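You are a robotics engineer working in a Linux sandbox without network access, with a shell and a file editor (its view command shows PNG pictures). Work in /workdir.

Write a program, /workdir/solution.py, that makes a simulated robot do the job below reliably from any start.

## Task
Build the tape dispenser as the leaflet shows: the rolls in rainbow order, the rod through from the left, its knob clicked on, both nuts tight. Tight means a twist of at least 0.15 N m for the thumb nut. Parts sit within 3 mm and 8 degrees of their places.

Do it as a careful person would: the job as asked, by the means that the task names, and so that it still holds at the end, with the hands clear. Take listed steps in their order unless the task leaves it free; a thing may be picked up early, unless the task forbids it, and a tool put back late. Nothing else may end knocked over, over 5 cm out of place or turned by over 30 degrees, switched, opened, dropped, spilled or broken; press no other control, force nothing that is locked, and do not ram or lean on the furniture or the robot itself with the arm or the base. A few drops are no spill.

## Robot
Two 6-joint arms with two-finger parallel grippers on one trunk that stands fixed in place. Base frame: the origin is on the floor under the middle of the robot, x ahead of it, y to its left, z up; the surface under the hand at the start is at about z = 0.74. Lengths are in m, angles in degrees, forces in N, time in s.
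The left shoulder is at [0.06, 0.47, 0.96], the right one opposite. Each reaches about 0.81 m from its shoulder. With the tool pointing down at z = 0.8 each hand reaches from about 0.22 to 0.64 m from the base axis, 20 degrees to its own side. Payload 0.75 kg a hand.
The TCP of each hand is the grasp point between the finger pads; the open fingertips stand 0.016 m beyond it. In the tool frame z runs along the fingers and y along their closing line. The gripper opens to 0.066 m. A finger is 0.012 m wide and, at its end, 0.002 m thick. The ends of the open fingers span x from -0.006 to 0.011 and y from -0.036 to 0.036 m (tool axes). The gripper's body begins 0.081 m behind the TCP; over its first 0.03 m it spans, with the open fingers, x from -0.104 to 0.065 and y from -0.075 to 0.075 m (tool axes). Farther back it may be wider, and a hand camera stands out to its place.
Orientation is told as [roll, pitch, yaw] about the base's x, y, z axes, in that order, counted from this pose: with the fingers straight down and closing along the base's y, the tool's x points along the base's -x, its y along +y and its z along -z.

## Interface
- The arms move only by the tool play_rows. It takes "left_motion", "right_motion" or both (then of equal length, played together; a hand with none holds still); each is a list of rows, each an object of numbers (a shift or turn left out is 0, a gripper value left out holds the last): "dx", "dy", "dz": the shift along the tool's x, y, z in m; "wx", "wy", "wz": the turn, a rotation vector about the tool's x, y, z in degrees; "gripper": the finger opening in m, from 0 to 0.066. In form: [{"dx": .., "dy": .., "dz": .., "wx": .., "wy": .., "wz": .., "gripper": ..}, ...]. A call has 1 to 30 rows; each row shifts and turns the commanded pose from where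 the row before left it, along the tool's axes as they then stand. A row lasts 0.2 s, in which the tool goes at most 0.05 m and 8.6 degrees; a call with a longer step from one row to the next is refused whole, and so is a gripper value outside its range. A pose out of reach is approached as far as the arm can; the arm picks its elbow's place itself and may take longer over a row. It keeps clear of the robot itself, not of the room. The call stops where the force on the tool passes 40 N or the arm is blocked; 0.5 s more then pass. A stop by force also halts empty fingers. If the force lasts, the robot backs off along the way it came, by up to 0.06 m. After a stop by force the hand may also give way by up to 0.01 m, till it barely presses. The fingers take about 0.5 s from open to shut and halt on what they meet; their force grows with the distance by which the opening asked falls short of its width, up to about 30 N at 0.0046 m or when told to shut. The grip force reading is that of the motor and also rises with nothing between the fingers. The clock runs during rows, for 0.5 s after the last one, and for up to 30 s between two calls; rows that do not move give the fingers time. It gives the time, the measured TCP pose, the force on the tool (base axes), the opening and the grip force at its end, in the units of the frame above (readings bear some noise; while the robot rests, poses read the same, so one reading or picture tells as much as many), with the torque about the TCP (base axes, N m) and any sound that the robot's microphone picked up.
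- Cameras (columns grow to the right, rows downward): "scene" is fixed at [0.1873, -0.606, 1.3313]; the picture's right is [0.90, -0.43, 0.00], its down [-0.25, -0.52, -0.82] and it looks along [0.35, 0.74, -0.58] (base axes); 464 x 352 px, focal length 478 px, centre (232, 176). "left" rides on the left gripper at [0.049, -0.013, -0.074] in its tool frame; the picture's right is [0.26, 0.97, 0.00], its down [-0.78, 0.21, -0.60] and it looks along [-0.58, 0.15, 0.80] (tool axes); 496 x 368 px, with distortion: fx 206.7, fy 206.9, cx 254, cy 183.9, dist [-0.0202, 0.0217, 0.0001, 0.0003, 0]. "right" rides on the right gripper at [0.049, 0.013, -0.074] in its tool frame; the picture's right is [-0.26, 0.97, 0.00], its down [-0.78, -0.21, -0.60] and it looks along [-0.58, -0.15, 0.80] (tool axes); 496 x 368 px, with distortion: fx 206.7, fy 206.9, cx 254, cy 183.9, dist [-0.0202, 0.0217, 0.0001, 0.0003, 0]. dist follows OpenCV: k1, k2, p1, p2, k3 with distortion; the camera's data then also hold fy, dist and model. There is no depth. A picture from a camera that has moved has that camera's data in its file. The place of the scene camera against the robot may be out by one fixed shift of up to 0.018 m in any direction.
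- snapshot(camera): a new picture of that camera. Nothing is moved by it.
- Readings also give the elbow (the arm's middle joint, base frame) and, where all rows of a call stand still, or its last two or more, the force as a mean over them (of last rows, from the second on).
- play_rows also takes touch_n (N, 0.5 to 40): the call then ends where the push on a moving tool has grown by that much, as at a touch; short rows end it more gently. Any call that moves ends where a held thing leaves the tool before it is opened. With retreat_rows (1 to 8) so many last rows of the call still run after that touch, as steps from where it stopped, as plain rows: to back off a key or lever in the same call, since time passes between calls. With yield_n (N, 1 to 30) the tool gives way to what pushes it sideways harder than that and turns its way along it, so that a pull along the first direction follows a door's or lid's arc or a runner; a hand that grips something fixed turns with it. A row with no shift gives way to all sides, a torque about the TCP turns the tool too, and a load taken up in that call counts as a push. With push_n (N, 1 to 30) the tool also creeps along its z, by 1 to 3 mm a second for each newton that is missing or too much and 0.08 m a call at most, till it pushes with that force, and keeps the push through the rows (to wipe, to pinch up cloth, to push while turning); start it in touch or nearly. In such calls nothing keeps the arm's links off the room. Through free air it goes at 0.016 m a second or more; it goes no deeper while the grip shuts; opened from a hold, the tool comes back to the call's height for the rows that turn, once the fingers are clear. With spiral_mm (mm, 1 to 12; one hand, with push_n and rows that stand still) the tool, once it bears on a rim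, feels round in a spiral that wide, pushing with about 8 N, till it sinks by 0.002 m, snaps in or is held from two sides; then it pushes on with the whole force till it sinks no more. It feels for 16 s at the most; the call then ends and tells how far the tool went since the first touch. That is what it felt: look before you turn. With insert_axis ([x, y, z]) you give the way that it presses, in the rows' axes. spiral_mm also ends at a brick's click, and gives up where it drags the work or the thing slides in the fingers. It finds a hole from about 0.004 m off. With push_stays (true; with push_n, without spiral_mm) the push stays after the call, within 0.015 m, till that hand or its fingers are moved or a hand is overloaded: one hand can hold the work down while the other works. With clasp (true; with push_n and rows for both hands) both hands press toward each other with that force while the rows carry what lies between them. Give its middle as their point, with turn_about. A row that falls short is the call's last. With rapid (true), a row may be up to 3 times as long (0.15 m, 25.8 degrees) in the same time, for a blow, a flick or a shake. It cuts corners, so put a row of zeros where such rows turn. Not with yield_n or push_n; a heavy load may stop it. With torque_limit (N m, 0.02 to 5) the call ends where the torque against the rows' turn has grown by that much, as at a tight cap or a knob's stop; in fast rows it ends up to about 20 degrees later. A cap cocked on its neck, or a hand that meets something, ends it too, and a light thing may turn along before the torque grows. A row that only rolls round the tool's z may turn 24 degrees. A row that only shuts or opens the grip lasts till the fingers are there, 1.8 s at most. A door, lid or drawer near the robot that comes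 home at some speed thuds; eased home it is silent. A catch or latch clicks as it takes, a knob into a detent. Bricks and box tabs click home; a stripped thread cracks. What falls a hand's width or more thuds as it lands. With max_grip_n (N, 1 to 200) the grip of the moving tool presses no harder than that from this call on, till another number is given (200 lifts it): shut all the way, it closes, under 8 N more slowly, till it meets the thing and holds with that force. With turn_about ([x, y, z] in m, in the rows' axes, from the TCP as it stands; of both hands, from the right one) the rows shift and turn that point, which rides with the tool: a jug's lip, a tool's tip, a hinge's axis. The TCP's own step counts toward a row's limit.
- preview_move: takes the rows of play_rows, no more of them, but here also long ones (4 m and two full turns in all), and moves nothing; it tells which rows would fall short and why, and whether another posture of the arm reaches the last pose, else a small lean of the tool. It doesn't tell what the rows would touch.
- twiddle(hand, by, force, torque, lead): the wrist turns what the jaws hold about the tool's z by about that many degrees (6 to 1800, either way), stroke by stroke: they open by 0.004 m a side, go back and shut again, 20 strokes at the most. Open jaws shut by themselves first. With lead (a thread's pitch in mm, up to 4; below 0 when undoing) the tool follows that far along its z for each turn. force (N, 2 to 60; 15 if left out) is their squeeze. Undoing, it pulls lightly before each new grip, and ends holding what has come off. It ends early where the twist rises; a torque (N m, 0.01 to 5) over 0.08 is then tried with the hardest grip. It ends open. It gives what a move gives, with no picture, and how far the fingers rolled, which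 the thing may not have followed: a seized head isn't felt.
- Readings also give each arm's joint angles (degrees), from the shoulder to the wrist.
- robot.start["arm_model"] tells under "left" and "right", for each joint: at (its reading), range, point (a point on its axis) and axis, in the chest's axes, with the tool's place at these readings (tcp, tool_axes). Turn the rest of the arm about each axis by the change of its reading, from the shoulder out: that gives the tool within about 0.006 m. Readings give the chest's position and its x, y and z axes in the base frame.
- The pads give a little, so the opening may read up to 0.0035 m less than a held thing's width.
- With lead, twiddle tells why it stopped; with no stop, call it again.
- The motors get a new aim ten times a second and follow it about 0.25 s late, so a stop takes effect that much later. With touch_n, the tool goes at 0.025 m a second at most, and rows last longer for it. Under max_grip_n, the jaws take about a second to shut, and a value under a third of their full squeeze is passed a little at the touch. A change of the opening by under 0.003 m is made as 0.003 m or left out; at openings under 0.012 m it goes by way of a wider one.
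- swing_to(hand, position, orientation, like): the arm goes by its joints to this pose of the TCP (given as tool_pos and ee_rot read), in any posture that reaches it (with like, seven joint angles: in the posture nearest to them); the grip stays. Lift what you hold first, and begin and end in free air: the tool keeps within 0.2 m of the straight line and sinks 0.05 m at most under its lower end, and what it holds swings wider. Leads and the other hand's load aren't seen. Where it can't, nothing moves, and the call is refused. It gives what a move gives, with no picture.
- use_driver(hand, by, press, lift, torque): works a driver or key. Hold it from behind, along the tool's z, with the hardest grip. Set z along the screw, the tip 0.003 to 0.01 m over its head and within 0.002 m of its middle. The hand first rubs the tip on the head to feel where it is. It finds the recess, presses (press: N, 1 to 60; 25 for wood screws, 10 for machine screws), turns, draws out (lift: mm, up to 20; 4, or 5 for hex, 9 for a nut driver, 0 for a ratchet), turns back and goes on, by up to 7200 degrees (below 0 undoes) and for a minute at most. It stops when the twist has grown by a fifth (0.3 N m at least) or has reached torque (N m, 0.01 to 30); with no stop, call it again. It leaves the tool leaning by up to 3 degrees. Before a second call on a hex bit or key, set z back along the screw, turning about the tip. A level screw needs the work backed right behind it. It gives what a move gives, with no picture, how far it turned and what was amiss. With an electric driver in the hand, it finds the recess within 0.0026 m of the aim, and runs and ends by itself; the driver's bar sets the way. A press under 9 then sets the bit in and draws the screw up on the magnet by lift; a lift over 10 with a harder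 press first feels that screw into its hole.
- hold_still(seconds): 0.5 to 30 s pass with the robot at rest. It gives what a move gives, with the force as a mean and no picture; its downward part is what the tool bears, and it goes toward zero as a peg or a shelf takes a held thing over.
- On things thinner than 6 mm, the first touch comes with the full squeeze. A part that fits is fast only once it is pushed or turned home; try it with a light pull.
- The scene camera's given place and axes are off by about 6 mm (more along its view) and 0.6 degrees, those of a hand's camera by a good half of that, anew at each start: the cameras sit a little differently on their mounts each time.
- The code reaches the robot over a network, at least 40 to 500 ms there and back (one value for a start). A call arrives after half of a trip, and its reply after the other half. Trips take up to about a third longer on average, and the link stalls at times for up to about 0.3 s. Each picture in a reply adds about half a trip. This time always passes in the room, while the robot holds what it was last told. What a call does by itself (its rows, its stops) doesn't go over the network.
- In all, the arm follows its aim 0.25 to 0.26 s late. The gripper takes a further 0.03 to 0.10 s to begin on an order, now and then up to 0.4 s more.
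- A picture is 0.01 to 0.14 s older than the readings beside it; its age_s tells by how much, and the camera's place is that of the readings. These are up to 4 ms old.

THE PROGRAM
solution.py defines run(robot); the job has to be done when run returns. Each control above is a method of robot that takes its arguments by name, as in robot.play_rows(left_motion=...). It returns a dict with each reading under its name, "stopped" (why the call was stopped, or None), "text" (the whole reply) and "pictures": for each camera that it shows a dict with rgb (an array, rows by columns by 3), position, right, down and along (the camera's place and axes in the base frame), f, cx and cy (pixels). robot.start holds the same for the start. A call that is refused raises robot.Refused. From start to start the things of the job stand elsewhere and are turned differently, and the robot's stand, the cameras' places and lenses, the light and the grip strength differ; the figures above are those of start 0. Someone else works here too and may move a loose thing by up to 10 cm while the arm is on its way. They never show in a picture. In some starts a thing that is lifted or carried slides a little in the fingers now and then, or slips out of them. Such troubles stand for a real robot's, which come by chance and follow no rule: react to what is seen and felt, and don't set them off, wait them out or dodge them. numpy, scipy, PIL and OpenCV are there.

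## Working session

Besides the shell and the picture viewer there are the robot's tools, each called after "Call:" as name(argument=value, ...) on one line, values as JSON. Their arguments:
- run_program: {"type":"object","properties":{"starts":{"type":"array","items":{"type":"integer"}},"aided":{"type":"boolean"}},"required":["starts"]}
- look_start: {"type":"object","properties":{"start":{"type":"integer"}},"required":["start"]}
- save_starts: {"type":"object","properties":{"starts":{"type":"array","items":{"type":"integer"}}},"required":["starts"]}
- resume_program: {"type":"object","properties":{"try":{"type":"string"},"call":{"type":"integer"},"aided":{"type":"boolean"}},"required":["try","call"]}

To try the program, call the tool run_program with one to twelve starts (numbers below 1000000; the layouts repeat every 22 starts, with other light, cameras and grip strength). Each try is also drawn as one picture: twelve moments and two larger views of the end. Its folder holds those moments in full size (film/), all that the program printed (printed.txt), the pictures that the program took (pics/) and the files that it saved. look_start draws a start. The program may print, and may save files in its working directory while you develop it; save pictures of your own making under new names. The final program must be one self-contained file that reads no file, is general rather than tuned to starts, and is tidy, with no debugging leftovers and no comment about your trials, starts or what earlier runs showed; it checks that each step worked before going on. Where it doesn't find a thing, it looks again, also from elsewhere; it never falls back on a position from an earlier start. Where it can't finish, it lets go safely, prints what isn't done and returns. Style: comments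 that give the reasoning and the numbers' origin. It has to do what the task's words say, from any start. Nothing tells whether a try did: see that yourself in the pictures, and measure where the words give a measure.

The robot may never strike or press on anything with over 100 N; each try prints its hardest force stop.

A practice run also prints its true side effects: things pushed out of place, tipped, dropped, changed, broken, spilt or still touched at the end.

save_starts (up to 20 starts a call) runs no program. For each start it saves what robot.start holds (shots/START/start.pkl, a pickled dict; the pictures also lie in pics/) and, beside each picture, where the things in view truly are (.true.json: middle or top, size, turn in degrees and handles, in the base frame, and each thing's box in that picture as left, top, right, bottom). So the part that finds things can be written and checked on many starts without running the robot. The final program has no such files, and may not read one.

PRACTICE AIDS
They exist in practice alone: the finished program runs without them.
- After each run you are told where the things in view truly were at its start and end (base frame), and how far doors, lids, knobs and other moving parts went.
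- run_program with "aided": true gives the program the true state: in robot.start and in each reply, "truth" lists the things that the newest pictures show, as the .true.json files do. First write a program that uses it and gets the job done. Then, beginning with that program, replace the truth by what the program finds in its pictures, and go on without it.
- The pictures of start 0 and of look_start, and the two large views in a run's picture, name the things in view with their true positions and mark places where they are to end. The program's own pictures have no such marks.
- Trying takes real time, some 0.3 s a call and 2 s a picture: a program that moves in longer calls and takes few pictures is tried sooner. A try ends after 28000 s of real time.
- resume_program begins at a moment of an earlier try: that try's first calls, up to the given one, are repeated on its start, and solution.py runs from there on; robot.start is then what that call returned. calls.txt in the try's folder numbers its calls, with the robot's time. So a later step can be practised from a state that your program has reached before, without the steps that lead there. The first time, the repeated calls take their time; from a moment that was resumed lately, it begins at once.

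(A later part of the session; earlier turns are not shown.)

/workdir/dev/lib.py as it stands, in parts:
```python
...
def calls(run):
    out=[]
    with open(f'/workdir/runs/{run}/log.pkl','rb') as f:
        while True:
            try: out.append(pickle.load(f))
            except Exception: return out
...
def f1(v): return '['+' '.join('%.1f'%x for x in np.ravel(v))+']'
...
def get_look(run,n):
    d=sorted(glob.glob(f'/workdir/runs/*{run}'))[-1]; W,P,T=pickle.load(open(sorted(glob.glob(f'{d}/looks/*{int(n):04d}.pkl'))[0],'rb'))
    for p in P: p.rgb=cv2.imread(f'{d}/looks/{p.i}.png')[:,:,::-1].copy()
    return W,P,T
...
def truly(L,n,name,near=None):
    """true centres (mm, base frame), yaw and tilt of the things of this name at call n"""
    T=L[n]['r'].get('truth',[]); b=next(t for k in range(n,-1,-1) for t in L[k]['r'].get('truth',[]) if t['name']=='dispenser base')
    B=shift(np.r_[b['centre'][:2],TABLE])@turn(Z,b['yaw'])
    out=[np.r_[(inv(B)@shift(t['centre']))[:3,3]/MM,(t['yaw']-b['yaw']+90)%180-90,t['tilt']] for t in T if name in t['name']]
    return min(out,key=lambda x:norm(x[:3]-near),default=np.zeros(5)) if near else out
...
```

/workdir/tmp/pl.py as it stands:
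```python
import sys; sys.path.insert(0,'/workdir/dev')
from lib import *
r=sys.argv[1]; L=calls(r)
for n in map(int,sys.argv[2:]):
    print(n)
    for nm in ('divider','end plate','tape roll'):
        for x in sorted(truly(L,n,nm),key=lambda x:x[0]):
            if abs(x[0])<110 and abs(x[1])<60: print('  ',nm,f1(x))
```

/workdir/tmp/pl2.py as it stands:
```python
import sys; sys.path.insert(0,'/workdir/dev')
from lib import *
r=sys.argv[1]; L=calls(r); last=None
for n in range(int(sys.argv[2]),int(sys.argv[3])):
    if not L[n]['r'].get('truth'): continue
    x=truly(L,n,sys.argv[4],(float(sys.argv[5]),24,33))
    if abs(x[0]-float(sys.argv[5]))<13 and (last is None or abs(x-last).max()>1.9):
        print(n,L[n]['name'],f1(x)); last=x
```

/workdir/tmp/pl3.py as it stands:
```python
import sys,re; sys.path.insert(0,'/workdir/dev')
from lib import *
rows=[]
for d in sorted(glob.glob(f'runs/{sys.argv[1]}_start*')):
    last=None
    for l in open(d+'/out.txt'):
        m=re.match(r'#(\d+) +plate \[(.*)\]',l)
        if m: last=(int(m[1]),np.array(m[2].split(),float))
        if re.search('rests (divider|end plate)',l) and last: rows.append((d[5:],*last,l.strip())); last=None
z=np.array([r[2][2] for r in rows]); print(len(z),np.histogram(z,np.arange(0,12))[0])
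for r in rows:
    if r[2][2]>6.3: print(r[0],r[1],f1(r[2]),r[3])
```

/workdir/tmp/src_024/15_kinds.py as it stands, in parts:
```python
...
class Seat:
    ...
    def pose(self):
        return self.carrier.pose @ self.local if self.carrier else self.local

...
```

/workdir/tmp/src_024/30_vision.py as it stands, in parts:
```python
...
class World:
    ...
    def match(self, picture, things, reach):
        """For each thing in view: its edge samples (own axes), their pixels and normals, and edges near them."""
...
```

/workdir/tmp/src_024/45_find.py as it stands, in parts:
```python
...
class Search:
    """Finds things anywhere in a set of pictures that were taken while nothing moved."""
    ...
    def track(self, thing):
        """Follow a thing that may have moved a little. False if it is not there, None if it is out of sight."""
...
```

```bash
cd /workdir && R=024 W=200 ./p 55 623 656 | head -30; python - <<'E'
import sys; sys.path.insert(0,'/workdir/dev')
from lib import *
L=calls('024_start55')
print([(n,round(L[n]['r']['left_width']*1000,1)) for n in range(655,712,3) if 'left_width' in L[n]['r']])
E
sed -n 120,200p dev/lib.py; cat src/30_vision* | sed -n '/def adjust/,$p'
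```

```text
#648 LOW divider 0.54/137 [0.2 -1.1 0.4 -0.1 -0.3 -0.1]
#654 see lr base 0.80/2166 d0.9,0.1 | plate r 0.95/1119 d0.7,0.2 | roll ra 0.96/1827 d0.3,0.0 | rest 0.85/2753 d0.5,0.3 | end pla 0.87/182 d0.7,0.5 | end pla 0.81/137 d0.5,1.1 | divider 0.77/168 d0.7,
[(655, 20.5), (658, 20.5), (667, 20.5), (685, 20.5), (688, 20.5), (691, 20.5), (694, 20.5), (697, 20.5), (700, 20.5), (703, 20.5), (709, 65.6)]
    return min(out,key=lambda x:norm(x[:3]-near),default=np.zeros(5)) if near else out
def story(run,a,b,name,arm='left',at=None):
    """true place (base axes) of the named thing nearest to a hand, beside the hand's estimated tips, call by call"""
    L=calls(run); A=(get_look(run,at)[0] if at else state(run)).arms[arm=='right']
    for n in range(a,b):
        r=L[n]['r']
        if 'left_tool_pos' not in r or arm+'_motion' not in L[n]['k']: continue
        A.update(r); b_=next(t for k in range(n,-1,-1) for t in L[k]['r'].get('truth',[]) if t['name']=='dispenser base')
        B=shift(np.r_[b_['centre'][:2],TABLE])@turn(Z,b_['yaw']); M=inv(B)@A.pose@TIPS
        print(n,f1(truly(L,n,name,tuple(M[:3,3]/MM))),'tips',f1(M[:3,3]/MM),'z',M[:2,2],'w %.1f'%(A.width/MM),f1(A.force),'base',f1(np.array(b_['centre'][:2])/MM),b_['yaw'])
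def pictures_of(run,W,a,b):
    """the pictures that a try took between two calls"""
    run=sorted(glob.glob(f'/workdir/runs/*{run}'))[-1].split('/')[-1]; L=calls(run); P=[]; keep=[(x.read_pose,x.joints,x.width) for x in W.arms]
    for n in range(a,b):
        if L[n]['name']=='snapshot':
            arm=W.arms[L[n]['k']['camera']=='right']; r=next(L[k]['r'] for k in range(n,0,-1) if 'left_tool_pos' in L[k]['r'])
            for x in W.arms: x.update(r)
            D=dict(L[0]['r']['pictures'][arm.name]); M=arm.read_pose@arm.read_mount
            D.update(rgb=cv2.imread(f'/workdir/runs/{run}/looks/{n}.png')[:,:,::-1].copy(),position=M[:3,3],right=M[:3,0],down=M[:3,1],along=M[:3,2]); p=Picture(D,arm,W.arms); p.i=n; P.append(p)
    for x,k in zip(W.arms,keep): x.read_pose,x.joints,x.width=k
    return P
def explain(W,t,n=4):
    """the best-reaching tool poses on a thing, and what is in their way"""
    class J: pass
    J.world=W; J.arms=W.arms; J.planner=Planner(W)
    for a in W.arms:
        tools,num,c=holds(t.kind,t.pose); q=a.joints_for(tools); w=GRASPS[t.kind].widths[num]+PLAY
        full=J.planner.price(a,tools,w,c,but=[t]); pc=posture_cost(q)+c
        for k in np.argsort(full+pc)[:n]: print(a.name[0],'grasp',num[k],'w%.0f tilt %.0f'%(w[k]/MM-9,tilt_of(tools[k])),'cost %.1f/%.1f'%(full[k],pc[k]),why(J,a,q[k],w[k],[t],[(BEAM,mm(-900))]))
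def commands(run,name):
    """for each call that moves this arm: (call, commanded joints at its end, joints read, force, stopped)"""
    L=calls(run); A=Arm(name,L[0]['r']); C=A.read_pose; out=[]
    for n,l in enumerate(L):
        r,k=l['r'],l['k']
        if l['name']=='swing_to' and k['hand']==name:
            C=shift(k['position']); C[:3,:3]=Rotation.from_euler('xyz',k['orientation'],degrees=True).as_matrix()@TOOL_DOWN[:3,:3]
        elif name+'_motion' in k:
            for row in k[name+'_motion']: C=C@screw(np.array([round(row.get(x,0),4 if x[0]=='d' else 2) for x in('dx','dy','dz','wx','wy','wz')])*spread(1000,1))
        else: continue
        A.update(r)
        if r['stopped'] or 'out of reach' in r['text']: C=A.forward(A.joints+A.lag(A.joints)[0])
        out.append((n,A.inverse(C),A.joints,A.force,r['stopped'],len(k.get(name+'_motion',[])),r['time_s']))
    return A,out
    def adjust(self, pictures, things, reach=5.0):
        """Pull the estimate onto the things' edges in the pictures, which lie within reach (pixels).

        Returns for each thing the share of its visible edge samples that found an edge, and their number.
        """
        lasting = len(self.covariance)
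        size = lasting + 6 * len(pictures)
        # Readings are steady to 0.1 mm, and the arm gives a little as friction loads it.
        prior = block_diag(inv(self.covariance), np.diag(np.tile(spread(0.15, 0.05), len(pictures)) ** -2.0))
        total, support = np.zeros(size), {}
        for picture in pictures:
            picture.aim(EYE)
        for window, tolerances in ((reach, np.geomspace(reach * 0.7, 1.2, 4)), (2.5, (1.2, 0.9, 0.8))):
            matches = []
            for k, picture in enumerate(pictures):
                camera = self.camera_rates(picture, size)
                camera[:, lasting + 6 * k:lasting + 6 * k + 6] = adjoint(picture.pose)
                matches += [(picture, self.thing_rates(found[0], picture, size) - camera, *found)
                            for found in self.match(picture, things, window)]
            for tolerance in tolerances:
                information, pull = prior.copy(), prior @ total
                support = {thing: np.zeros(2) for thing in things}
                for picture, rates, thing, local, pixels, normals, offsets, strengths in matches:
                    places = carry(thing.pose_in(picture), local)
                    moved = dot(picture.project(places + 0.01 * MM * np.eye(4, 3)[:, None]) - pixels, normals)
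                    gradient = (moved[:3] - moved[3]).T / (0.01 * MM)
                    misses = moved[3][:, None] - offsets
                    weights = strengths / (strengths + 1.5) / (1 + (misses / tolerance) ** 2) ** 2
                    miss = np.take_along_axis(misses, weights.argmax(1)[:, None], 1)[:, 0]
                    # Neighbouring samples err alike, so each counts as if it were off by 1.3 pixels.
                    weight = weights.max(1) / max(1.3, tolerance) ** 2
                    lever = np.c_[gradient, np.cross(places, gradient)]
                    used = np.flatnonzero(rates.any(0))
                    slope = lever @ rates[:, used]
                    information[np.ix_(used, used)] += (slope.T * weight) @ slope
                    pull[used] += slope.T @ (weight * miss)
                    support[thing] += (np.abs(miss) < np.maximum(1, 0.6 * MM * norm(gradient))).sum(), len(miss)
                change = -np.linalg.solve(information, pull)
                total += change
                self.step(change, pictures)
        covariance = inv(information)[:lasting, :lasting]
        self.covariance = (covariance + covariance.T) / 2
        return {thing: (hits / max(count, 1), int(count)) for thing, (hits, count) in support.items()}
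```

```bash
cd /workdir && grep -E "^#654 +see" runs/024_start55/out.txt | tr '|' '\n' | sed -n 5,14p; R=024 W=170 ./p 55 661 712 | grep -E "see|LOW"; sed -i "s#for l in open(d+'/out.txt'):#for l in (open(d+'/out.txt') if os.path.exists(d+'/out.txt') else []):#" tmp/pl3.py; python tmp/pl3.py '02[0-4]'
```

```text
 end pla 0.87/182 d0.7,0.5 
 end pla 0.81/137 d0.5,1.1 
 divider 0.77/168 d0.7,1.0 
 divider 0.77/0 d0.7,1.0 
 divider 0.54/137 d1.2,0.3 
 divider 0.62/0 d4.6,1.2 
 divider 0.80/127 d0.4,1.1 
 divider 0.88/182 d0.4,0.5 
 divider 0.90/141 d0.5,1.4 
 green r 0.92/78 d1.4,0.6 
#661 see lr base 0.83/314 d0.1,0.1 | rod 0.94/122 d0.2,0.1
#664 see lr base 0.88/301 d0.0,0.0 | rod 0.92/117 d0.1,0.0
#670 see lr base 0.84/304 d0.2,0.1 | rod 0.90/115 d0.2,0.1
#673 see lr base 0.83/447 d0.3,0.1 | rod 0.89/119 d0.3,0.1
#676 see lr base 0.83/459 d0.0,0.0 | rod 0.93/102 d0.1,0.1
#680 LOW base 0.47/463 [0.5 0.7 -0.0 -0.0 0.0 -0.5]
#680 LOW base 0.47/0 [0.5 0.7 -0.0 -0.0 0.0 -0.5]
#680 see lr base 0.47/463 d0.9,0.5 > d0.9,0.5 | rod 0.89/93 d1.2,0.7
#683 LOW base 0.38/464 [0.3 1.0 -0.0 -0.0 0.0 -1.6]
#683 LOW base 0.38/0 [0.3 1.0 -0.0 -0.0 0.0 -1.6]
#683 see lr base 0.38/464 d1.1,1.6 > d1.1,1.6 | rod 0.90/86 d1.0,0.7
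#693 LOW base 0.43/474 [1.5 0.4 -0.0 0.0 0.0 -0.4]
#693 LOW base 0.43/0 [1.5 0.4 -0.0 0.0 0.0 -0.4]
#693 see lr base 0.43/474 d1.5,0.4 > d1.5,0.4 | rod 0.91/86 d2.7,1.6
#696 LOW base 0.32/479 [-0.5 0.1 0.0 0.0 -0.0 -0.0]
#696 LOW base 0.32/0 [-0.5 0.1 0.0 0.0 -0.0 -0.0]
#696 see lr base 0.32/479 d0.5,0.0 > d0.5,0.0 | rod 0.89/83 d2.9,1.8
#706 LOW base 0.29/501 [-0.3 0.3 0.0 -0.0 -0.0 0.5]
#706 LOW base 0.29/0 [-0.3 0.3 0.0 -0.0 -0.0 0.5]
#706 see lr base 0.29/501 d0.4,0.5 > d0.4,0.5 | rod 0.89/89 d2.7,1.4
#711 LOW base 0.33/609 [-0.4 0.7 0.0 -0.0 -0.0 0.0]
#711 LOW base 0.33/0 [-0.4 0.7 0.0 -0.0 -0.0 0.0]
#711 LOW rod 0.54/104 [0.1 0.8 1.0 0.0 -2.1 0.6]
#711 LOW rod 0.54/0 [0.1 0.8 1.0 0.0 -2.1 0.6]
Looking again: the rod is not seen where it was expected
237 [  4   9  39  74  61  31   8   2   8   0   0]
023_start47 349 [0.1 -0.6 8.0 0.9 0.3 -0.5] #354    rests divider [-0.0 -0.0 -0.1 0.1 0.0 -0.2]
023_start48 387 [0.0 0.0 6.4 0.5 -0.3 0.1] #392    rests divider [-0.1 -0.1 -0.1 0.2 -0.1 -0.2]
023_start54 428 [0.7 2.0 8.8 -0.3 -0.3 -0.2] #433    rests end plate [-0.1 0.3 0.1 -0.3 0.9 -0.3]
023_start58 304 [0.8 0.6 6.7 0.5 -0.1 -0.4] #309    rests divider [0.1 -0.2 -0.2 0.1 -0.3 -0.4]
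023_start58 456 [0.2 -0.0 6.5 0.1 -0.0 -0.2] #461    rests end plate [0.1 0.3 -0.5 -0.1 -0.3 0.4]
023_start59 461 [-0.1 -0.3 7.7 -0.5 0.5 -0.0] #466    rests divider [-0.1 -0.6 -0.1 -0.3 -0.1 -0.1]
023_start60 433 [0.1 -1.4 6.7 -0.1 0.7 -0.0] #438    rests divider [-0.9 -0.3 -0.1 -0.2 -1.4 0.4]
024_start43 399 [-0.4 0.7 7.8 -0.2 -0.1 -0.3] #404    rests divider [-0.2 0.3 0.1 -0.0 0.1 0.1]
024_start43 484 [0.9 1.7 6.6 0.2 0.0 0.0] #489    rests divider [0.1 0.3 -0.1 -0.1 0.1 0.0]
024_start51 677 [0.1 -0.9 8.6 0.2 0.1 -0.4] #682    rests end plate [0.4 -0.1 0.0 0.2 -0.2 0.2]
024_start55 242 [0.7 3.3 8.2 -0.3 -0.8 0.4] #247    rests divider [-0.2 -0.1 0.0 -0.0 -0.2 -0.5]
024_start57 552 [-0.7 1.8 8.4 0.5 -0.1 0.1] #557    rests end plate [-0.2 0.0 0.1 -0.0 -0.2 -0.1]
024_start57 804 [-0.5 -0.1 8.4 -0.2 -0.6 0.4] #809    rests end plate [-0.0 0.1 0.1 -0.2 -0.1 0.9]
024_start69 423 [-0.1 1.2 8.1 -1.6 0.3 0.1] #428    rests end plate [-0.5 0.3 5.0 -0.4 -0.2 0.2]
024_start69 458 [-1.6 2.7 8.3 0.3 0.2 -0.1] #463    rests end plate [0.0 0.1 4.9 -0.4 0.4 0.1]
```

```bash
cd /workdir && R=024 W=150 ./q 57 520 960 | grep -vE "feed|LOW" | head -120; python tmp/pl.py 024_start57 600 | grep -v roll
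```

```text
#524 gone [0.4 -0.8 -6.7] [1.5 -2.3 9.1]
#525 plate [0.1 0.6 4.0 -0.0 -0.0 0.3]
#527 plate [0.0 0.9 2.9 0.2 0.7 0.1]
#532 rests end plate [0.1 -0.1 5.0 0.1 0.2 -0.6]
#532 fetch end plate left 0.1 lean 0 to base [-80.5 24.0 33.0]
#539 grip end plate [-0.6 -0.6 -1.1 0.0 -0.2 -0.0] width 7.8 of 9
#549 gone [-0.5 -1.7 -8.7] [2.7 -2.3 7.0]
#550 plate [-0.3 2.0 8.5 0.3 -0.2 0.5]
#552 plate [-0.7 1.8 8.4 0.5 -0.1 0.1]
#557 rests end plate [-0.2 0.0 0.1 -0.0 -0.2 -0.1]
#557 fetch rod left 2.2 lean 28 to base [-4.0 24.0 33.0]
#564 grip rod [-0.6 -0.6 0.5 -0.1 -0.2 -0.2] width 20.5 of 22
#577 gone [12.5 1.6 4.6] [-7.6 3.2 6.5]
#590 gone [6.3 1.2 4.7] [-8.0 7.1 5.3]
#601 gone [6.4 2.7 4.4] [-7.1 7.2 4.4]
#610 gone [6.4 2.5 5.9] [-8.8 7.2 3.6]
#615 gone [6.5 1.7 5.9] [-8.7 7.9 2.4]
#628 gone [6.1 1.3 4.5] [-8.8 8.5 1.9]
#639 gone [6.3 1.8 3.3] [-8.9 8.3 2.0]
#646 gone [6.2 1.9 7.6] [-9.4 9.3 2.5]
#652 gone [6.2 1.6 7.0] [-8.8 9.3 2.9]
Looking again: the rod does not go home
#652 == STATE trouble t=1222 cpu=111 mem=235
Looking again: the base is not seen where it was expected
#669 == STATE trouble t=1258 cpu=113 mem=235
#715 rests rod [-0.1 -10.0 0.5 -1.5 -0.4 -4.9]
#762 == STATE survey t=1475 cpu=144 mem=242
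#762 fetch end plate left 0.2 lean 14 to base [-80.5 24.0 33.0]
#769 grip end plate [-0.5 -0.6 -0.8 0.0 -0.3 0.0] width 7.8 of 9
#787 gone [0.5 -0.6 -5.8] [2.3 -1.9 11.4]
#788 plate [1.4 -0.9 9.8 -0.1 -0.3 0.0]
#790 plate [0.6 -2.0 9.6 -0.6 0.7 -0.2]
#794 gone [-0.4 -0.1 -6.6] [-0.1 1.0 10.4]
#795 plate [0.4 -0.2 9.2 -0.1 -0.1 -0.3]
#797 plate [-0.0 -1.0 9.1 -0.6 -0.0 -0.2]
#801 gone [-0.3 0.5 -7.3] [1.6 -2.0 10.0]
#802 plate [0.5 0.7 8.6 -0.1 -0.3 0.0]
#804 plate [-0.5 -0.1 8.4 -0.2 -0.6 0.4]
#809 rests end plate [-0.0 0.1 0.1 -0.2 -0.1 0.9]
#809 fetch rod left 1.1 lean 9 to base [-4.0 24.0 33.0]
#814 grip rod [0.6 -0.4 0.2 -0.1 0.1 0.1] width 20.5 of 22
#829 gone [5.1 1.7 2.7] [-9.0 7.6 3.1]
#835 gone [11.9 -0.5 4.0] [-8.3 6.7 2.2]
#848 gone [5.7 1.8 3.5] [-9.5 9.3 1.8]
#857 gone [5.7 1.5 0.2] [-8.8 10.3 1.8]
#866 gone [12.1 2.8 2.4] [-8.2 10.5 3.1]
#891 gone [5.5 0.7 6.5] [-10.1 13.8 3.2]
#902 gone [5.7 2.3 6.3] [-8.9 13.7 3.1]
Looking again: the rod does not go home
#902 == STATE trouble t=1707 cpu=161 mem=242
 #932 REACH the arm would meet the robot's body; short 
#942 rests rod [-1.0 0.6 -0.0 -0.0 0.3 0.2]
600
   divider [-49.1 24.4 32.0 0.0 7.0]
   divider [-26.0 24.4 32.0 0.0 0.0]
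   divider [0.1 24.1 32.0 0.0 0.0]
   divider [26.2 23.8 32.0 0.0 0.0]
   divider [51.3 23.6 32.0 0.0 0.0]
   end plate [-80.9 27.2 41.0 0.0 14.0]
   end plate [80.3 23.1 36.0 0.0 0.0]
```

```bash
cd /workdir && for f in runs/02[0-4]_start*/out.txt; do grep -B3 -E "Looking again: the (base|plate rack|roll rack|rest) is not seen" $f | grep -E "LOW" | tail -n 20 | sed "s#^#${f:5:11} #" | grep "/0 " ; done | head -40
```

```text
021_start24 #999    LOW base 0.48/0 [-0.5 -0.1 0.0 -0.0 0.0 0.3]
023_start47 #806    LOW base 0.55/0 [-0.1 -0.2 0.0 0.0 0.0 -0.1]
023_start47 #819    LOW base 0.59/0 [-0.2 0.2 -0.0 0.0 0.0 0.0]
023_start47 #856    LOW base 0.54/0 [-0.2 0.0 0.0 0.0 0.0 0.0]
023_start47 #936    LOW base 0.56/0 [0.4 0.1 0.0 -0.0 0.0 -0.1]
023_start49 #966    LOW base 0.52/0 [0.3 -2.1 0.0 0.0 -0.0 -0.9]
024_start57 #669    LOW base 0.59/0 [0.6 0.5 -0.0 0.0 0.0 -0.3]
```

```bash
cd /workdir && python tmp/pl2.py 024_start57 495 580 'end plate' -80.5; python tmp/pl2.py 024_start57 760 830 'end plate' -80.5;  R=024 W=170 ./p 57 495 557; cat > tmp/pl4.py <<'E'
import sys,re; sys.path.insert(0,'/workdir/dev')
from lib import *
for d in sorted(glob.glob(f'runs/{sys.argv[1]}_start*')):
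    if not os.path.exists(d+'/out.txt'): continue
    L=calls(d[5:]); x=None
    for l in open(d+'/out.txt'):
        m=re.search(r'fetch (divider|end plate).* to (\w+) \[(\S+)',l)
        if m: x=float(m[3]) if m[2]=='base' else None; kind=m[1]; pl=[]
        m=re.match(r'#(\d+) +plate \[(.*)\]',l)
        if m and x is not None: pl.append(float(m[2].split()[2]))
        m=re.match(r'#(\d+) +rests (divider|end plate) (.*)',l)
        if m and x is not None:
            t=truly(L,int(m[1]),kind,(x,24,33))
            if t[4]>6 or len(pl)>2: print(d[5:],m[1],kind,f1(t),m[3],pl[1::2])
E
python tmp/pl4.py '02[0-4]'
```

```text
508 play_rows [-79.4 25.9 103.0 0.0 9.0]
510 play_rows [-77.5 25.6 103.0 0.0 9.0]
513 play_rows [-80.7 24.0 91.0 -1.0 9.0]
514 play_rows [-80.7 24.0 53.0 -1.0 9.0]
518 play_rows [-80.7 24.0 49.0 -1.0 9.0]
524 play_rows [-80.7 24.0 43.0 -1.0 9.0]
525 play_rows [-80.7 24.0 36.0 0.0 1.0]
540 play_rows [-80.6 25.0 86.0 0.0 1.0]
541 play_rows [-80.3 27.0 96.0 -1.0 8.0]
545 play_rows [-77.8 22.7 91.0 -3.0 14.0]
546 play_rows [-79.9 21.9 53.0 -3.0 14.0]
549 play_rows [-81.3 20.6 45.0 -1.0 14.0]
550 play_rows [-81.1 22.6 45.0 -1.0 6.0]
553 play_rows [-80.8 25.6 41.0 0.0 14.0]
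578 play_rows [-78.8 25.4 41.0 0.0 15.0]
760 play_rows [-80.4 24.6 41.0 0.0 15.0]
770 play_rows [-80.4 23.6 90.0 0.0 15.0]
771 play_rows [-80.4 24.6 96.0 0.0 24.0]
776 play_rows [-81.4 23.6 83.0 0.0 24.0]
778 play_rows [-81.4 22.6 47.0 0.0 24.0]
783 play_rows [-81.4 24.6 47.0 0.0 24.0]
787 play_rows [-80.4 24.6 43.0 0.0 25.0]
788 play_rows [-80.4 21.6 41.0 0.0 16.0]
791 play_rows [-80.4 24.6 49.0 0.0 25.0]
794 play_rows [-80.4 23.6 43.0 1.0 25.0]
795 play_rows [-81.4 22.6 41.0 0.0 16.0]
798 play_rows [-81.4 23.6 49.0 0.0 24.0]
801 play_rows [-81.4 23.6 43.0 1.0 25.0]
802 play_rows [-80.4 22.6 42.0 0.0 16.0]
827 play_rows [-76.9 23.3 42.0 -1.0 18.0]
#496 see lr base 0.94/618 d0.7,0.2 | end pla 0.95/93 d0.2,0.4
#496 plate [-0.4 0.3 4.7 0.0 -0.5 0.3]
#501 see lr base 0.96/867 d0.0,0.1 | end pla 0.99/103 d0.3,0.4 | violet 0.74/34 d0.3,1.0 > d0.3,1.0
#501 rests end plate [0.1 -0.1 -0.3 0.4 0.1 0.1]
#501 == STATE t=992 cpu=93 mem=235
#501 fetch end plate left 0.1 lean 1 to base [-80.5 24.0 33.0]
#503 see l plate r 0.96/181 d0.2,0.0 | end pla 0.92/24 d0.4,0.3
#506 grip end plate [-1.0 -0.8 0.4 0.4 -0.3 -0.1] width 7.8 of 9
#512 see lr base 0.84/897 d0.1,0.0 | end pla 0.92/48 d0.8,0.3
#516 see lr base 0.82/723 d0.3,0.1 | end pla 0.96/47 d0.2,0.3
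#523 feed 0 aim [0.0 0.0 0.0] start [0.0 -0.3 -0.1]
#524 gone [0.4 -0.8 -6.7] [1.5 -2.3 9.1]
#525 plate [0.1 0.6 4.0 -0.0 -0.0 0.3]
#527 see lr base 0.84/677 d0.2,0.0 | end pla 0.92/37 d1.2,0.8
#527 plate [0.0 0.9 2.9 0.2 0.7 0.1]
#532 see lr base 0.83/867 d0.3,0.1 | end pla 0.79/57 d0.3,0.5 > d5.0,0.7 | red rol 0.73/45 d0.3,0.2 > d0.3,0.2
#532 rests end plate [0.1 -0.1 5.0 0.1 0.2 -0.6]
#532 == STATE t=1047 cpu=97 mem=235
#532 fetch end plate left 0.1 lean 0 to base [-80.5 24.0 33.0]
#534 see l base 0.84/403 d0.4,0.0 | end pla 0.67/24 d0.3,1.0 > d3.9,3.7
#539 grip end plate [-0.6 -0.6 -1.1 0.0 -0.2 -0.0] width 7.8 of 9
#544 see lr base 0.83/906 d0.3,0.1 | end pla 0.68/47 d0.6,1.2 > d8.5,8.0
#548 see lr base 0.78/755 d0.2,0.0 > d0.2,0.0 | end pla 0.98/45 d0.7,0.7
#548 feed 0 aim [0.0 0.0 0.0] start [0.1 -1.1 -0.4]
#549 gone [-0.5 -1.7 -8.7] [2.7 -2.3 7.0]
#550 plate [-0.3 2.0 8.5 0.3 -0.2 0.5]
#552 see lr base 0.81/730 d0.3,0.1 | end pla 0.86/43 d0.2,0.5
#552 plate [-0.7 1.8 8.4 0.5 -0.1 0.1]
#557 see lr base 0.82/896 d0.3,0.1 | end pla 0.81/64 d0.2,0.2 | red rol 0.85/52 d0.2,0.1
#557 rests end plate [-0.2 0.0 0.1 -0.0 -0.2 -0.1]
#557 == STATE t=1086 cpu=100 mem=235
#557 fetch rod left 2.2 lean 28 to base [-4.0 24.0 33.0]
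023_start54 433 end plate [80.1 27.5 41.0 1.0 14.0] [-0.1 0.3 0.1 -0.3 0.9 -0.3] [9.3, 8.8]
024_start51 682 end plate [80.1 22.1 41.0 1.0 14.0] [0.4 -0.1 0.0 0.2 -0.2 0.2] [10.3, 9.5, 12.4, 8.6]
024_start55 247 divider [-25.7 18.5 38.0 1.0 18.0] [-0.2 -0.1 0.0 -0.0 -0.2 -0.5] [9.6, 8.2]
024_start56 542 end plate [-80.4 24.1 36.0 0.0 0.0] [0.0 0.4 -0.5 -0.6 0.2 -0.2] [10.3, 5.2]
024_start57 557 end plate [-80.8 25.6 41.0 0.0 14.0] [-0.2 0.0 0.1 -0.0 -0.2 -0.1] [8.4]
024_start57 809 end plate [-79.4 22.6 41.0 0.0 16.0] [-0.0 0.1 0.1 -0.2 -0.1 0.9] [9.6, 9.1, 8.4]
024_start69 428 end plate [80.3 25.0 41.0 0.0 15.0] [-0.5 0.3 5.0 -0.4 -0.2 0.2] [9.0, 8.1]
024_start69 463 end plate [80.6 27.2 41.0 -1.0 14.0] [0.0 0.1 4.9 -0.4 0.4 0.1] [8.3]
```

```bash
cd /workdir && sed -i 's/if t\[4\]>6 or len(pl)>2:/if t[4]>6 or len(pl)>2 or t[2]>(33.5 if kind=="divider" else 37.5) or abs(float(m[3].split()[2]))>2:/' tmp/pl4.py && python tmp/pl4.py '0[12]*' 2>&1 | tail -30; V=1 python - <<'E'
import sys; sys.path.insert(0,'/workdir/dev')
from lib import *
L=calls('024_start55')
for n in (676,680,683):
    print([ (f1(np.array(t['centre'])/MM),t['yaw'],t['tilt']) for t in L[n]['r']['truth'] if t['name']=='dispenser base'])
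for n in (680,683):
  for k in range(2):
    W,P,T=get_look('024_start55',n); W.random=np.random.default_rng(k)
    print(Search(W,P).track(W.kit[0]), W.kit[0].pose[:3,3]/MM)
E
grep -n "PLATE_FOOT *=\|BASE_TOP *=" src/*
```

```text
018_start2 518 end plate [80.4 24.6 36.0 0.0 0.0] [-0.1 -0.0 -0.6 -0.2 -0.1 0.1] [10.0, 4.1]
018_start7 386 divider [-0.9 25.2 37.0 0.0 14.0] [1.0 2.7 3.2 -11.0 -10.8 1.1] [6.4]
018_start9 419 divider [52.1 23.2 32.0 0.0 0.0] [0.1 0.2 -0.1 0.5 0.8 -0.1] [11.2, 11.1, 11.4, 11.1, 9.5, 4.4]
018_start9 493 divider [-0.2 24.6 32.0 0.0 0.0] [-0.4 0.6 -0.1 0.2 -0.8 -0.5] [10.3, 9.3, 7.3]
019_start23 572 end plate [79.9 24.6 36.0 0.0 0.0] [0.0 0.0 -0.0 -0.0 0.1 -0.1] [3.1, 2.8]
019_start26 388 divider [-25.5 25.0 32.0 0.0 0.0] [-0.3 0.1 -0.0 0.1 -0.0 -0.4] [11.3, 8.9]
019_start28 367 divider [26.6 24.3 32.0 0.0 0.0] [-0.2 -0.2 -0.2 0.1 -0.2 -0.2] [10.7, 13.2, 1.5]
019_start28 512 end plate [81.3 23.1 36.0 -1.0 0.0] [0.0 -0.1 -0.2 0.1 0.1 -0.4] [9.1, 9.2, 4.4]
019_start36 399 divider [51.3 24.1 32.0 0.0 0.0] [0.0 -0.1 -0.3 -0.2 0.1 0.9] [10.4, 10.4, 10.1, 9.2, 3.9]
019_start36 521 divider [0.4 24.0 32.0 0.0 0.0] [0.2 0.3 -0.4 -0.0 -0.3 -0.3] [9.5, 7.7]
019_start38 677 divider [0.2 23.3 32.0 0.0 0.0] [0.1 -0.7 0.3 -0.2 -0.3 0.7] [10.5, 4.0]
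023_start54 433 end plate [80.1 27.5 41.0 1.0 14.0] [-0.1 0.3 0.1 -0.3 0.9 -0.3] [9.3, 8.8]
024_start51 682 end plate [80.1 22.1 41.0 1.0 14.0] [0.4 -0.1 0.0 0.2 -0.2 0.2] [10.3, 9.5, 12.4, 8.6]
024_start55 247 divider [-25.7 18.5 38.0 1.0 18.0] [-0.2 -0.1 0.0 -0.0 -0.2 -0.5] [9.6, 8.2]
024_start56 542 end plate [-80.4 24.1 36.0 0.0 0.0] [0.0 0.4 -0.5 -0.6 0.2 -0.2] [10.3, 5.2]
024_start57 532 end plate [-80.7 24.0 36.0 0.0 0.0] [0.1 -0.1 5.0 0.1 0.2 -0.6] [2.9]
024_start57 557 end plate [-80.8 25.6 41.0 0.0 14.0] [-0.2 0.0 0.1 -0.0 -0.2 -0.1] [8.4]
024_start57 809 end plate [-79.4 22.6 41.0 0.0 16.0] [-0.0 0.1 0.1 -0.2 -0.1 0.9] [9.6, 9.1, 8.4]
024_start69 428 end plate [80.3 25.0 41.0 0.0 15.0] [-0.5 0.3 5.0 -0.4 -0.2 0.2] [9.0, 8.1]
024_start69 463 end plate [80.6 27.2 41.0 -1.0 14.0] [0.0 0.1 4.9 -0.4 0.4 0.1] [8.3]
[('[300.0 -22.0 767.0]', -102.0, 0)]
[('[299.0 -26.0 767.0]', -103.0, 0)]
[('[297.0 -37.0 767.0]', -104.0, 0)]
   LOW base 0.47/465 [0.5 0.7 -0.0 -0.0 0.0 -0.5]
   try base [303.93 -22.75 740.01] 0.40 465.0 [ 0.84  1.05 -0.00 -0.00  0.00 -0.37]
   try base [307.14 -28.29 739.99] 0.86 451.0 [-1.39 -3.05 -0.00 -0.00  0.00 -0.61]
   try base [305.69 -13.06 739.95] 0.38 493.0 [ 0.82  1.24  0.00 -0.00 -0.00 -0.03]
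True [304.45 -26.29 739.99]
   LOW base 0.47/465 [0.5 0.7 -0.0 -0.0 0.0 -0.5]
   try base [307.47 -24.43 740.01] 0.53 472.0 [ 0.93 -0.19 -0.00  0.00 -0.00  0.08]
   try base [304.54 -19.34 739.98] 0.50 466.0 [ 0.44  1.14  0.00 -0.00 -0.00  0.09]
   try base [304.21 -19.08 739.99] 0.38 475.0 [-0.15  0.09 -0.00  0.00  0.00 -0.48]
   LOW base 0.47/0 [0.5 0.7 -0.0 -0.0 0.0 -0.5]
False [304.55 -22.37 739.99]
   LOW base 0.39/465 [0.3 1.0 -0.0 -0.0 0.0 -1.6]
   try base [303.93 -22.75 740.01] 0.34 471.0 [ 0.29  0.41 -0.00 -0.00  0.00 -0.33]
   try base [307.14 -28.29 739.99] 0.37 454.0 [ 0.07 -0.27 -0.00  0.00  0.00  0.53]
   try base [305.69 -13.06 739.95] 0.54 509.0 [-0.60  1.93 -0.00 -0.00 -0.00 -0.80]
   LOW base 0.39/0 [0.3 1.0 -0.0 -0.0 0.0 -1.6]
False [304.55 -22.37 739.99]
   LOW base 0.39/465 [0.3 1.0 -0.0 -0.0 0.0 -1.6]
   try base [307.46 -24.43 740.01] 0.34 462.0 [ 0.30  0.42  0.00  0.00 -0.00 -0.22]
   try base [304.54 -19.34 739.98] 0.50 479.0 [ 0.30  1.65  0.00 -0.00  0.00 -0.87]
   try base [304.21 -19.08 739.99] 0.33 470.0 [-0.01  0.40 -0.00 -0.00  0.00 -0.40]
   LOW base 0.39/0 [0.3 1.0 -0.0 -0.0 0.0 -1.6]
False [304.55 -22.37 739.99]
src/10_shapes.py:138:PLATE_FOOT = -28.0  # from the hole down to a plate's lower edge
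```

```bash
cd /workdir && cat tmp/nuts.py | head -30; python tmp/nuts.py 024 | cut -c1-210
```

```text
import sys; sys.path.insert(0,'/workdir/dev')
from lib import *
for d in sorted(glob.glob('runs/%s_*'%sys.argv[1])):
    L=calls(d[5:]); print(d[5:],'heard:',[(n,l['r']['heard']) for n,l in enumerate(L) if l['r'].get('heard')])
    def by(n): return next(t for k in range(n,-1,-1) for t in L[k]['r'].get('truth',[]) if t['name']=='dispenser base')
    for n,l in enumerate(L):
        if l['k'].get('torque_limit',0)>.3:
            a='right' if 'right_motion' in l['k'] else 'left'
            print('  ',n,a[0],'q6',[L[k]['r'][a+'_joint angles'][6] for k in range(n-2,n+2)],'tz',[L[k]['r'][a+'_wrist_torque'][2] for k in range(n-3,n+2)],'yaw',[by(k)['yaw'] for k in (n-3,n-2,n,n+5)],'stop' if l['r']['stopped'] else '----')
024_start43 heard: [(714, 'snap')]
   911 r q6 [-14.4, -15.1, 7.6, 7.5] tz [0.05, -0.07, 0.04, -0.03, -0.01] yaw [-101.0, -101.0, -101.0, -101.0] stop
   1046 r q6 [25.4, 24.8, 27.1, 27.1] tz [0.15, -0.08, 0.03, 0.05, -0.02] yaw [-98.0, -99.0, -99.0, -99.0] stop
024_start44 heard: [(540, 'snap')]
   712 l q6 [-43.5, -43.2, -69.2, -68.8] tz [0.12, -0.12, 0.04, -0.02, 0.01] yaw [-96.0, -96.0, -97.0, -97.0] stop
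   834 l q6 [8.5, 9.0, -24.6, -24.8] tz [0.13, -0.17, 0.09, 0.33, -0.17] yaw [-98.0, -98.0, -98.0, -98.0] ----
   953 l q6 [118.4, 118.9, 85.5, 86.4] tz [0.09, -0.41, -0.33, 0.14, -0.21] yaw [-97.0, -99.0, -99.0, -99.0] ----
   1013 l q6 [117.9, 118.3, 84.6, 85.0] tz [0.07, -0.42, -0.08, 0.03, -0.15] yaw [-99.0, -101.0, -101.0, -101.0] ----
   1073 l q6 [116.9, 117.1, 82.6, 82.3] tz [0.05, -0.07, -0.09, 0.0, -0.13] yaw [-101.0, -103.0, -103.0, -103.0] ----
   1133 l q6 [113.7, 114.3, 80.9, 81.9] tz [0.07, -0.47, -0.33, 0.01, -0.18] yaw [-102.0, -104.0, -104.0, -103.0] ----
   1193 l q6 [114.0, 114.9, 108.5, 108.5] tz [0.08, -0.17, 0.1, -0.08, -0.08] yaw [-104.0, -105.0, -104.0, -104.0] stop
   1254 l q6 [152.6, 153.5, 119.1, 119.6] tz [0.04, -0.05, 0.14, 0.29, 0.03] yaw [-104.0, -104.0, -106.0, -106.0] ----
024_start46 heard: [(571, 'snap')]
   808 l q6 [25.7, 26.5, -7.7, -7.8] tz [0.12, -0.14, 0.03, 0.22, -0.22] yaw [91.0, 91.0, 91.0, 90.0] ----
   869 l q6 [158.0, 158.8, 153.6, 153.6] tz [0.02, -0.18, -0.07, -0.04, 0.01] yaw [91.0, 90.0, 90.0, 90.0] stop
   1006 r q6 [17.2, 16.6, 50.6, 50.9] tz [0.14, -0.14, 0.05, 0.27, -0.12] yaw [89.0, 89.0, 89.0, 89.0] ----
   1074 l q6 [159.8, 160.2, 125.6, 125.5] tz [0.02, -0.02, 0.11, 0.21, -0.09] yaw [89.0, 88.0, 87.0, 87.0] ----
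   1139 r q6 [-137.2, -137.7, -135.6, -135.7] tz [0.0, -0.12, -0.09, -0.04, -0.03] yaw [87.0, 87.0, 87.0, 87.0] stop
024_start51 heard: [(908, 'snap')]
   1085 r q6 [-4.3, -5.3, 17.3, 17.3] tz [0.05, -0.33, -0.04, -0.05, -0.05] yaw [-102.0, -102.0, -102.0, -102.0] stop
   1207 l q6 [14.1, 15.0, -10.5, -10.1] tz [0.14, -0.13, 0.12, -0.31, -0.15] yaw [-102.0, -102.0, -103.0, -103.0] stop
024_start53 heard: [(589, 'snap')]
   755 r q6 [-2.2, -2.8, 31.5, 31.8] tz [0.07, 0.0, 0.19, 0.26, -0.09] yaw [-120.0, -120.0, -120.0, -120.0] ----
   816 r q6 [-133.6, -133.8, -131.6, -131.7] tz [-0.04, -0.12, -0.16, 0.0, 0.02] yaw [-120.0, -120.0, -120.0, -120.0] stop
   950 l q6 [5.4, 5.9, -16.7, -16.6] tz [0.11, -0.11, -0.02, -0.08, -0.1] yaw [-119.0, -119.0, -119.0, -119.0] stop
024_start55 heard: []
024_start56 heard: [(679, 'snap')]
   868 r q6 [5.3, 4.9, 6.6, 6.3] tz [0.02, -0.13, -0.07, -0.06, 0.0] yaw [-95.0, -95.0, -95.0, -95.0] stop
   990 r q6 [12.1, 11.4, 45.4, 45.3] tz [-0.04, -0.12, -0.15, 0.22, -0.05] yaw [-94.0, -94.0, -94.0, -94.0] ----
   1055 r q6 [-149.5, -150.2, -115.4, -115.4] tz [-0.11, -0.02, 0.11, 0.08, -0.11] yaw [-94.0, -94.0, -95.0, -95.0] ----
   1122 l q6 [141.8, 142.7, 140.4, 140.5] tz [0.02, -0.19, -0.08, -0.05, 0.0] yaw [-95.0, -95.0, -95.0, -95.0] stop
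024_start57 heard: [(1157, 'snap')]
   1337 r q6 [-7.6, -8.1, 25.9, 26.0] tz [0.1, -0.11, -0.06, 0.27, -0.07] yaw [-100.0, -100.0, -101.0, -101.0] ----
   1405 l q6 [158.8, 159.3, 138.5, 138.8] tz [0.04, -0.1, 0.05, -0.25, -0.13] yaw [-100.0, -101.0, -103.0, -103.0] stop
   1535 r q6 [5.9, 5.3, 23.2, 23.2] tz [0.01, -0.13, -0.04, -0.07, -0.06] yaw [-103.0, -103.0, -103.0, -103.0] stop
024_start63 heard: [(647, 'snap')]
   827 l q6 [23.7, 24.1, -1.6, -1.5] tz [0.05, -0.01, 0.06, -0.08, -0.06] yaw [89.0, 89.0, 89.0, 89.0] stop
   951 l q6 [-9.6, -8.7, -25.6, -25.5] tz [0.07, -0.2, 0.05, -0.07, -0.04] yaw [89.0, 89.0, 89.0, 89.0] stop
024_start69 heard: [(632, 'snap')]
   799 r q6 [58.4, 58.0, 59.8, 59.6] tz [0.12, -0.1, -0.03, -0.08, -0.1] yaw [-110.0, -115.0, -115.0, -115.0] stop
   928 l q6 [-10.5, -10.2, -12.0, -11.6] tz [0.12, -0.23, -0.06, -0.21, -0.05] yaw [-110.0, -110.0, -110.0, -110.0] stop
024_start76 heard: [(606, 'snap')]
   798 r q6 [42.6, 42.0, 44.0, 43.7] tz [0.12, -0.13, -0.16, -0.22, -0.22] yaw [-89.0, -89.0, -89.0, -89.0] stop
   937 l q6 [-40.0, -39.6, -42.2, -42.1] tz [0.12, -0.13, -0.15, -0.04, -0.01] yaw [-90.0, -90.0, -90.0, -90.0] stop
024_start81 heard: [(632, 'snap')]
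   805 r q6 [32.8, 32.4, 65.9, 65.7] tz [-0.01, -0.15, -0.03, 0.28, -0.15] yaw [-114.0, -114.0, -114.0, -114.0] ----
   867 r q6 [-156.4, -156.7, -143.7, -143.8] tz [-0.01, 0.01, 0.15, -0.06, -0.02] yaw [-114.0, -114.0, -114.0, -114.0] stop
   1049 r q6 [23.6, 22.7, 42.7, 42.5] tz [0.15, -0.47, -0.2, -0.23, -0.24] yaw [-115.0, -117.0, -117.0, -117.0] stop
```

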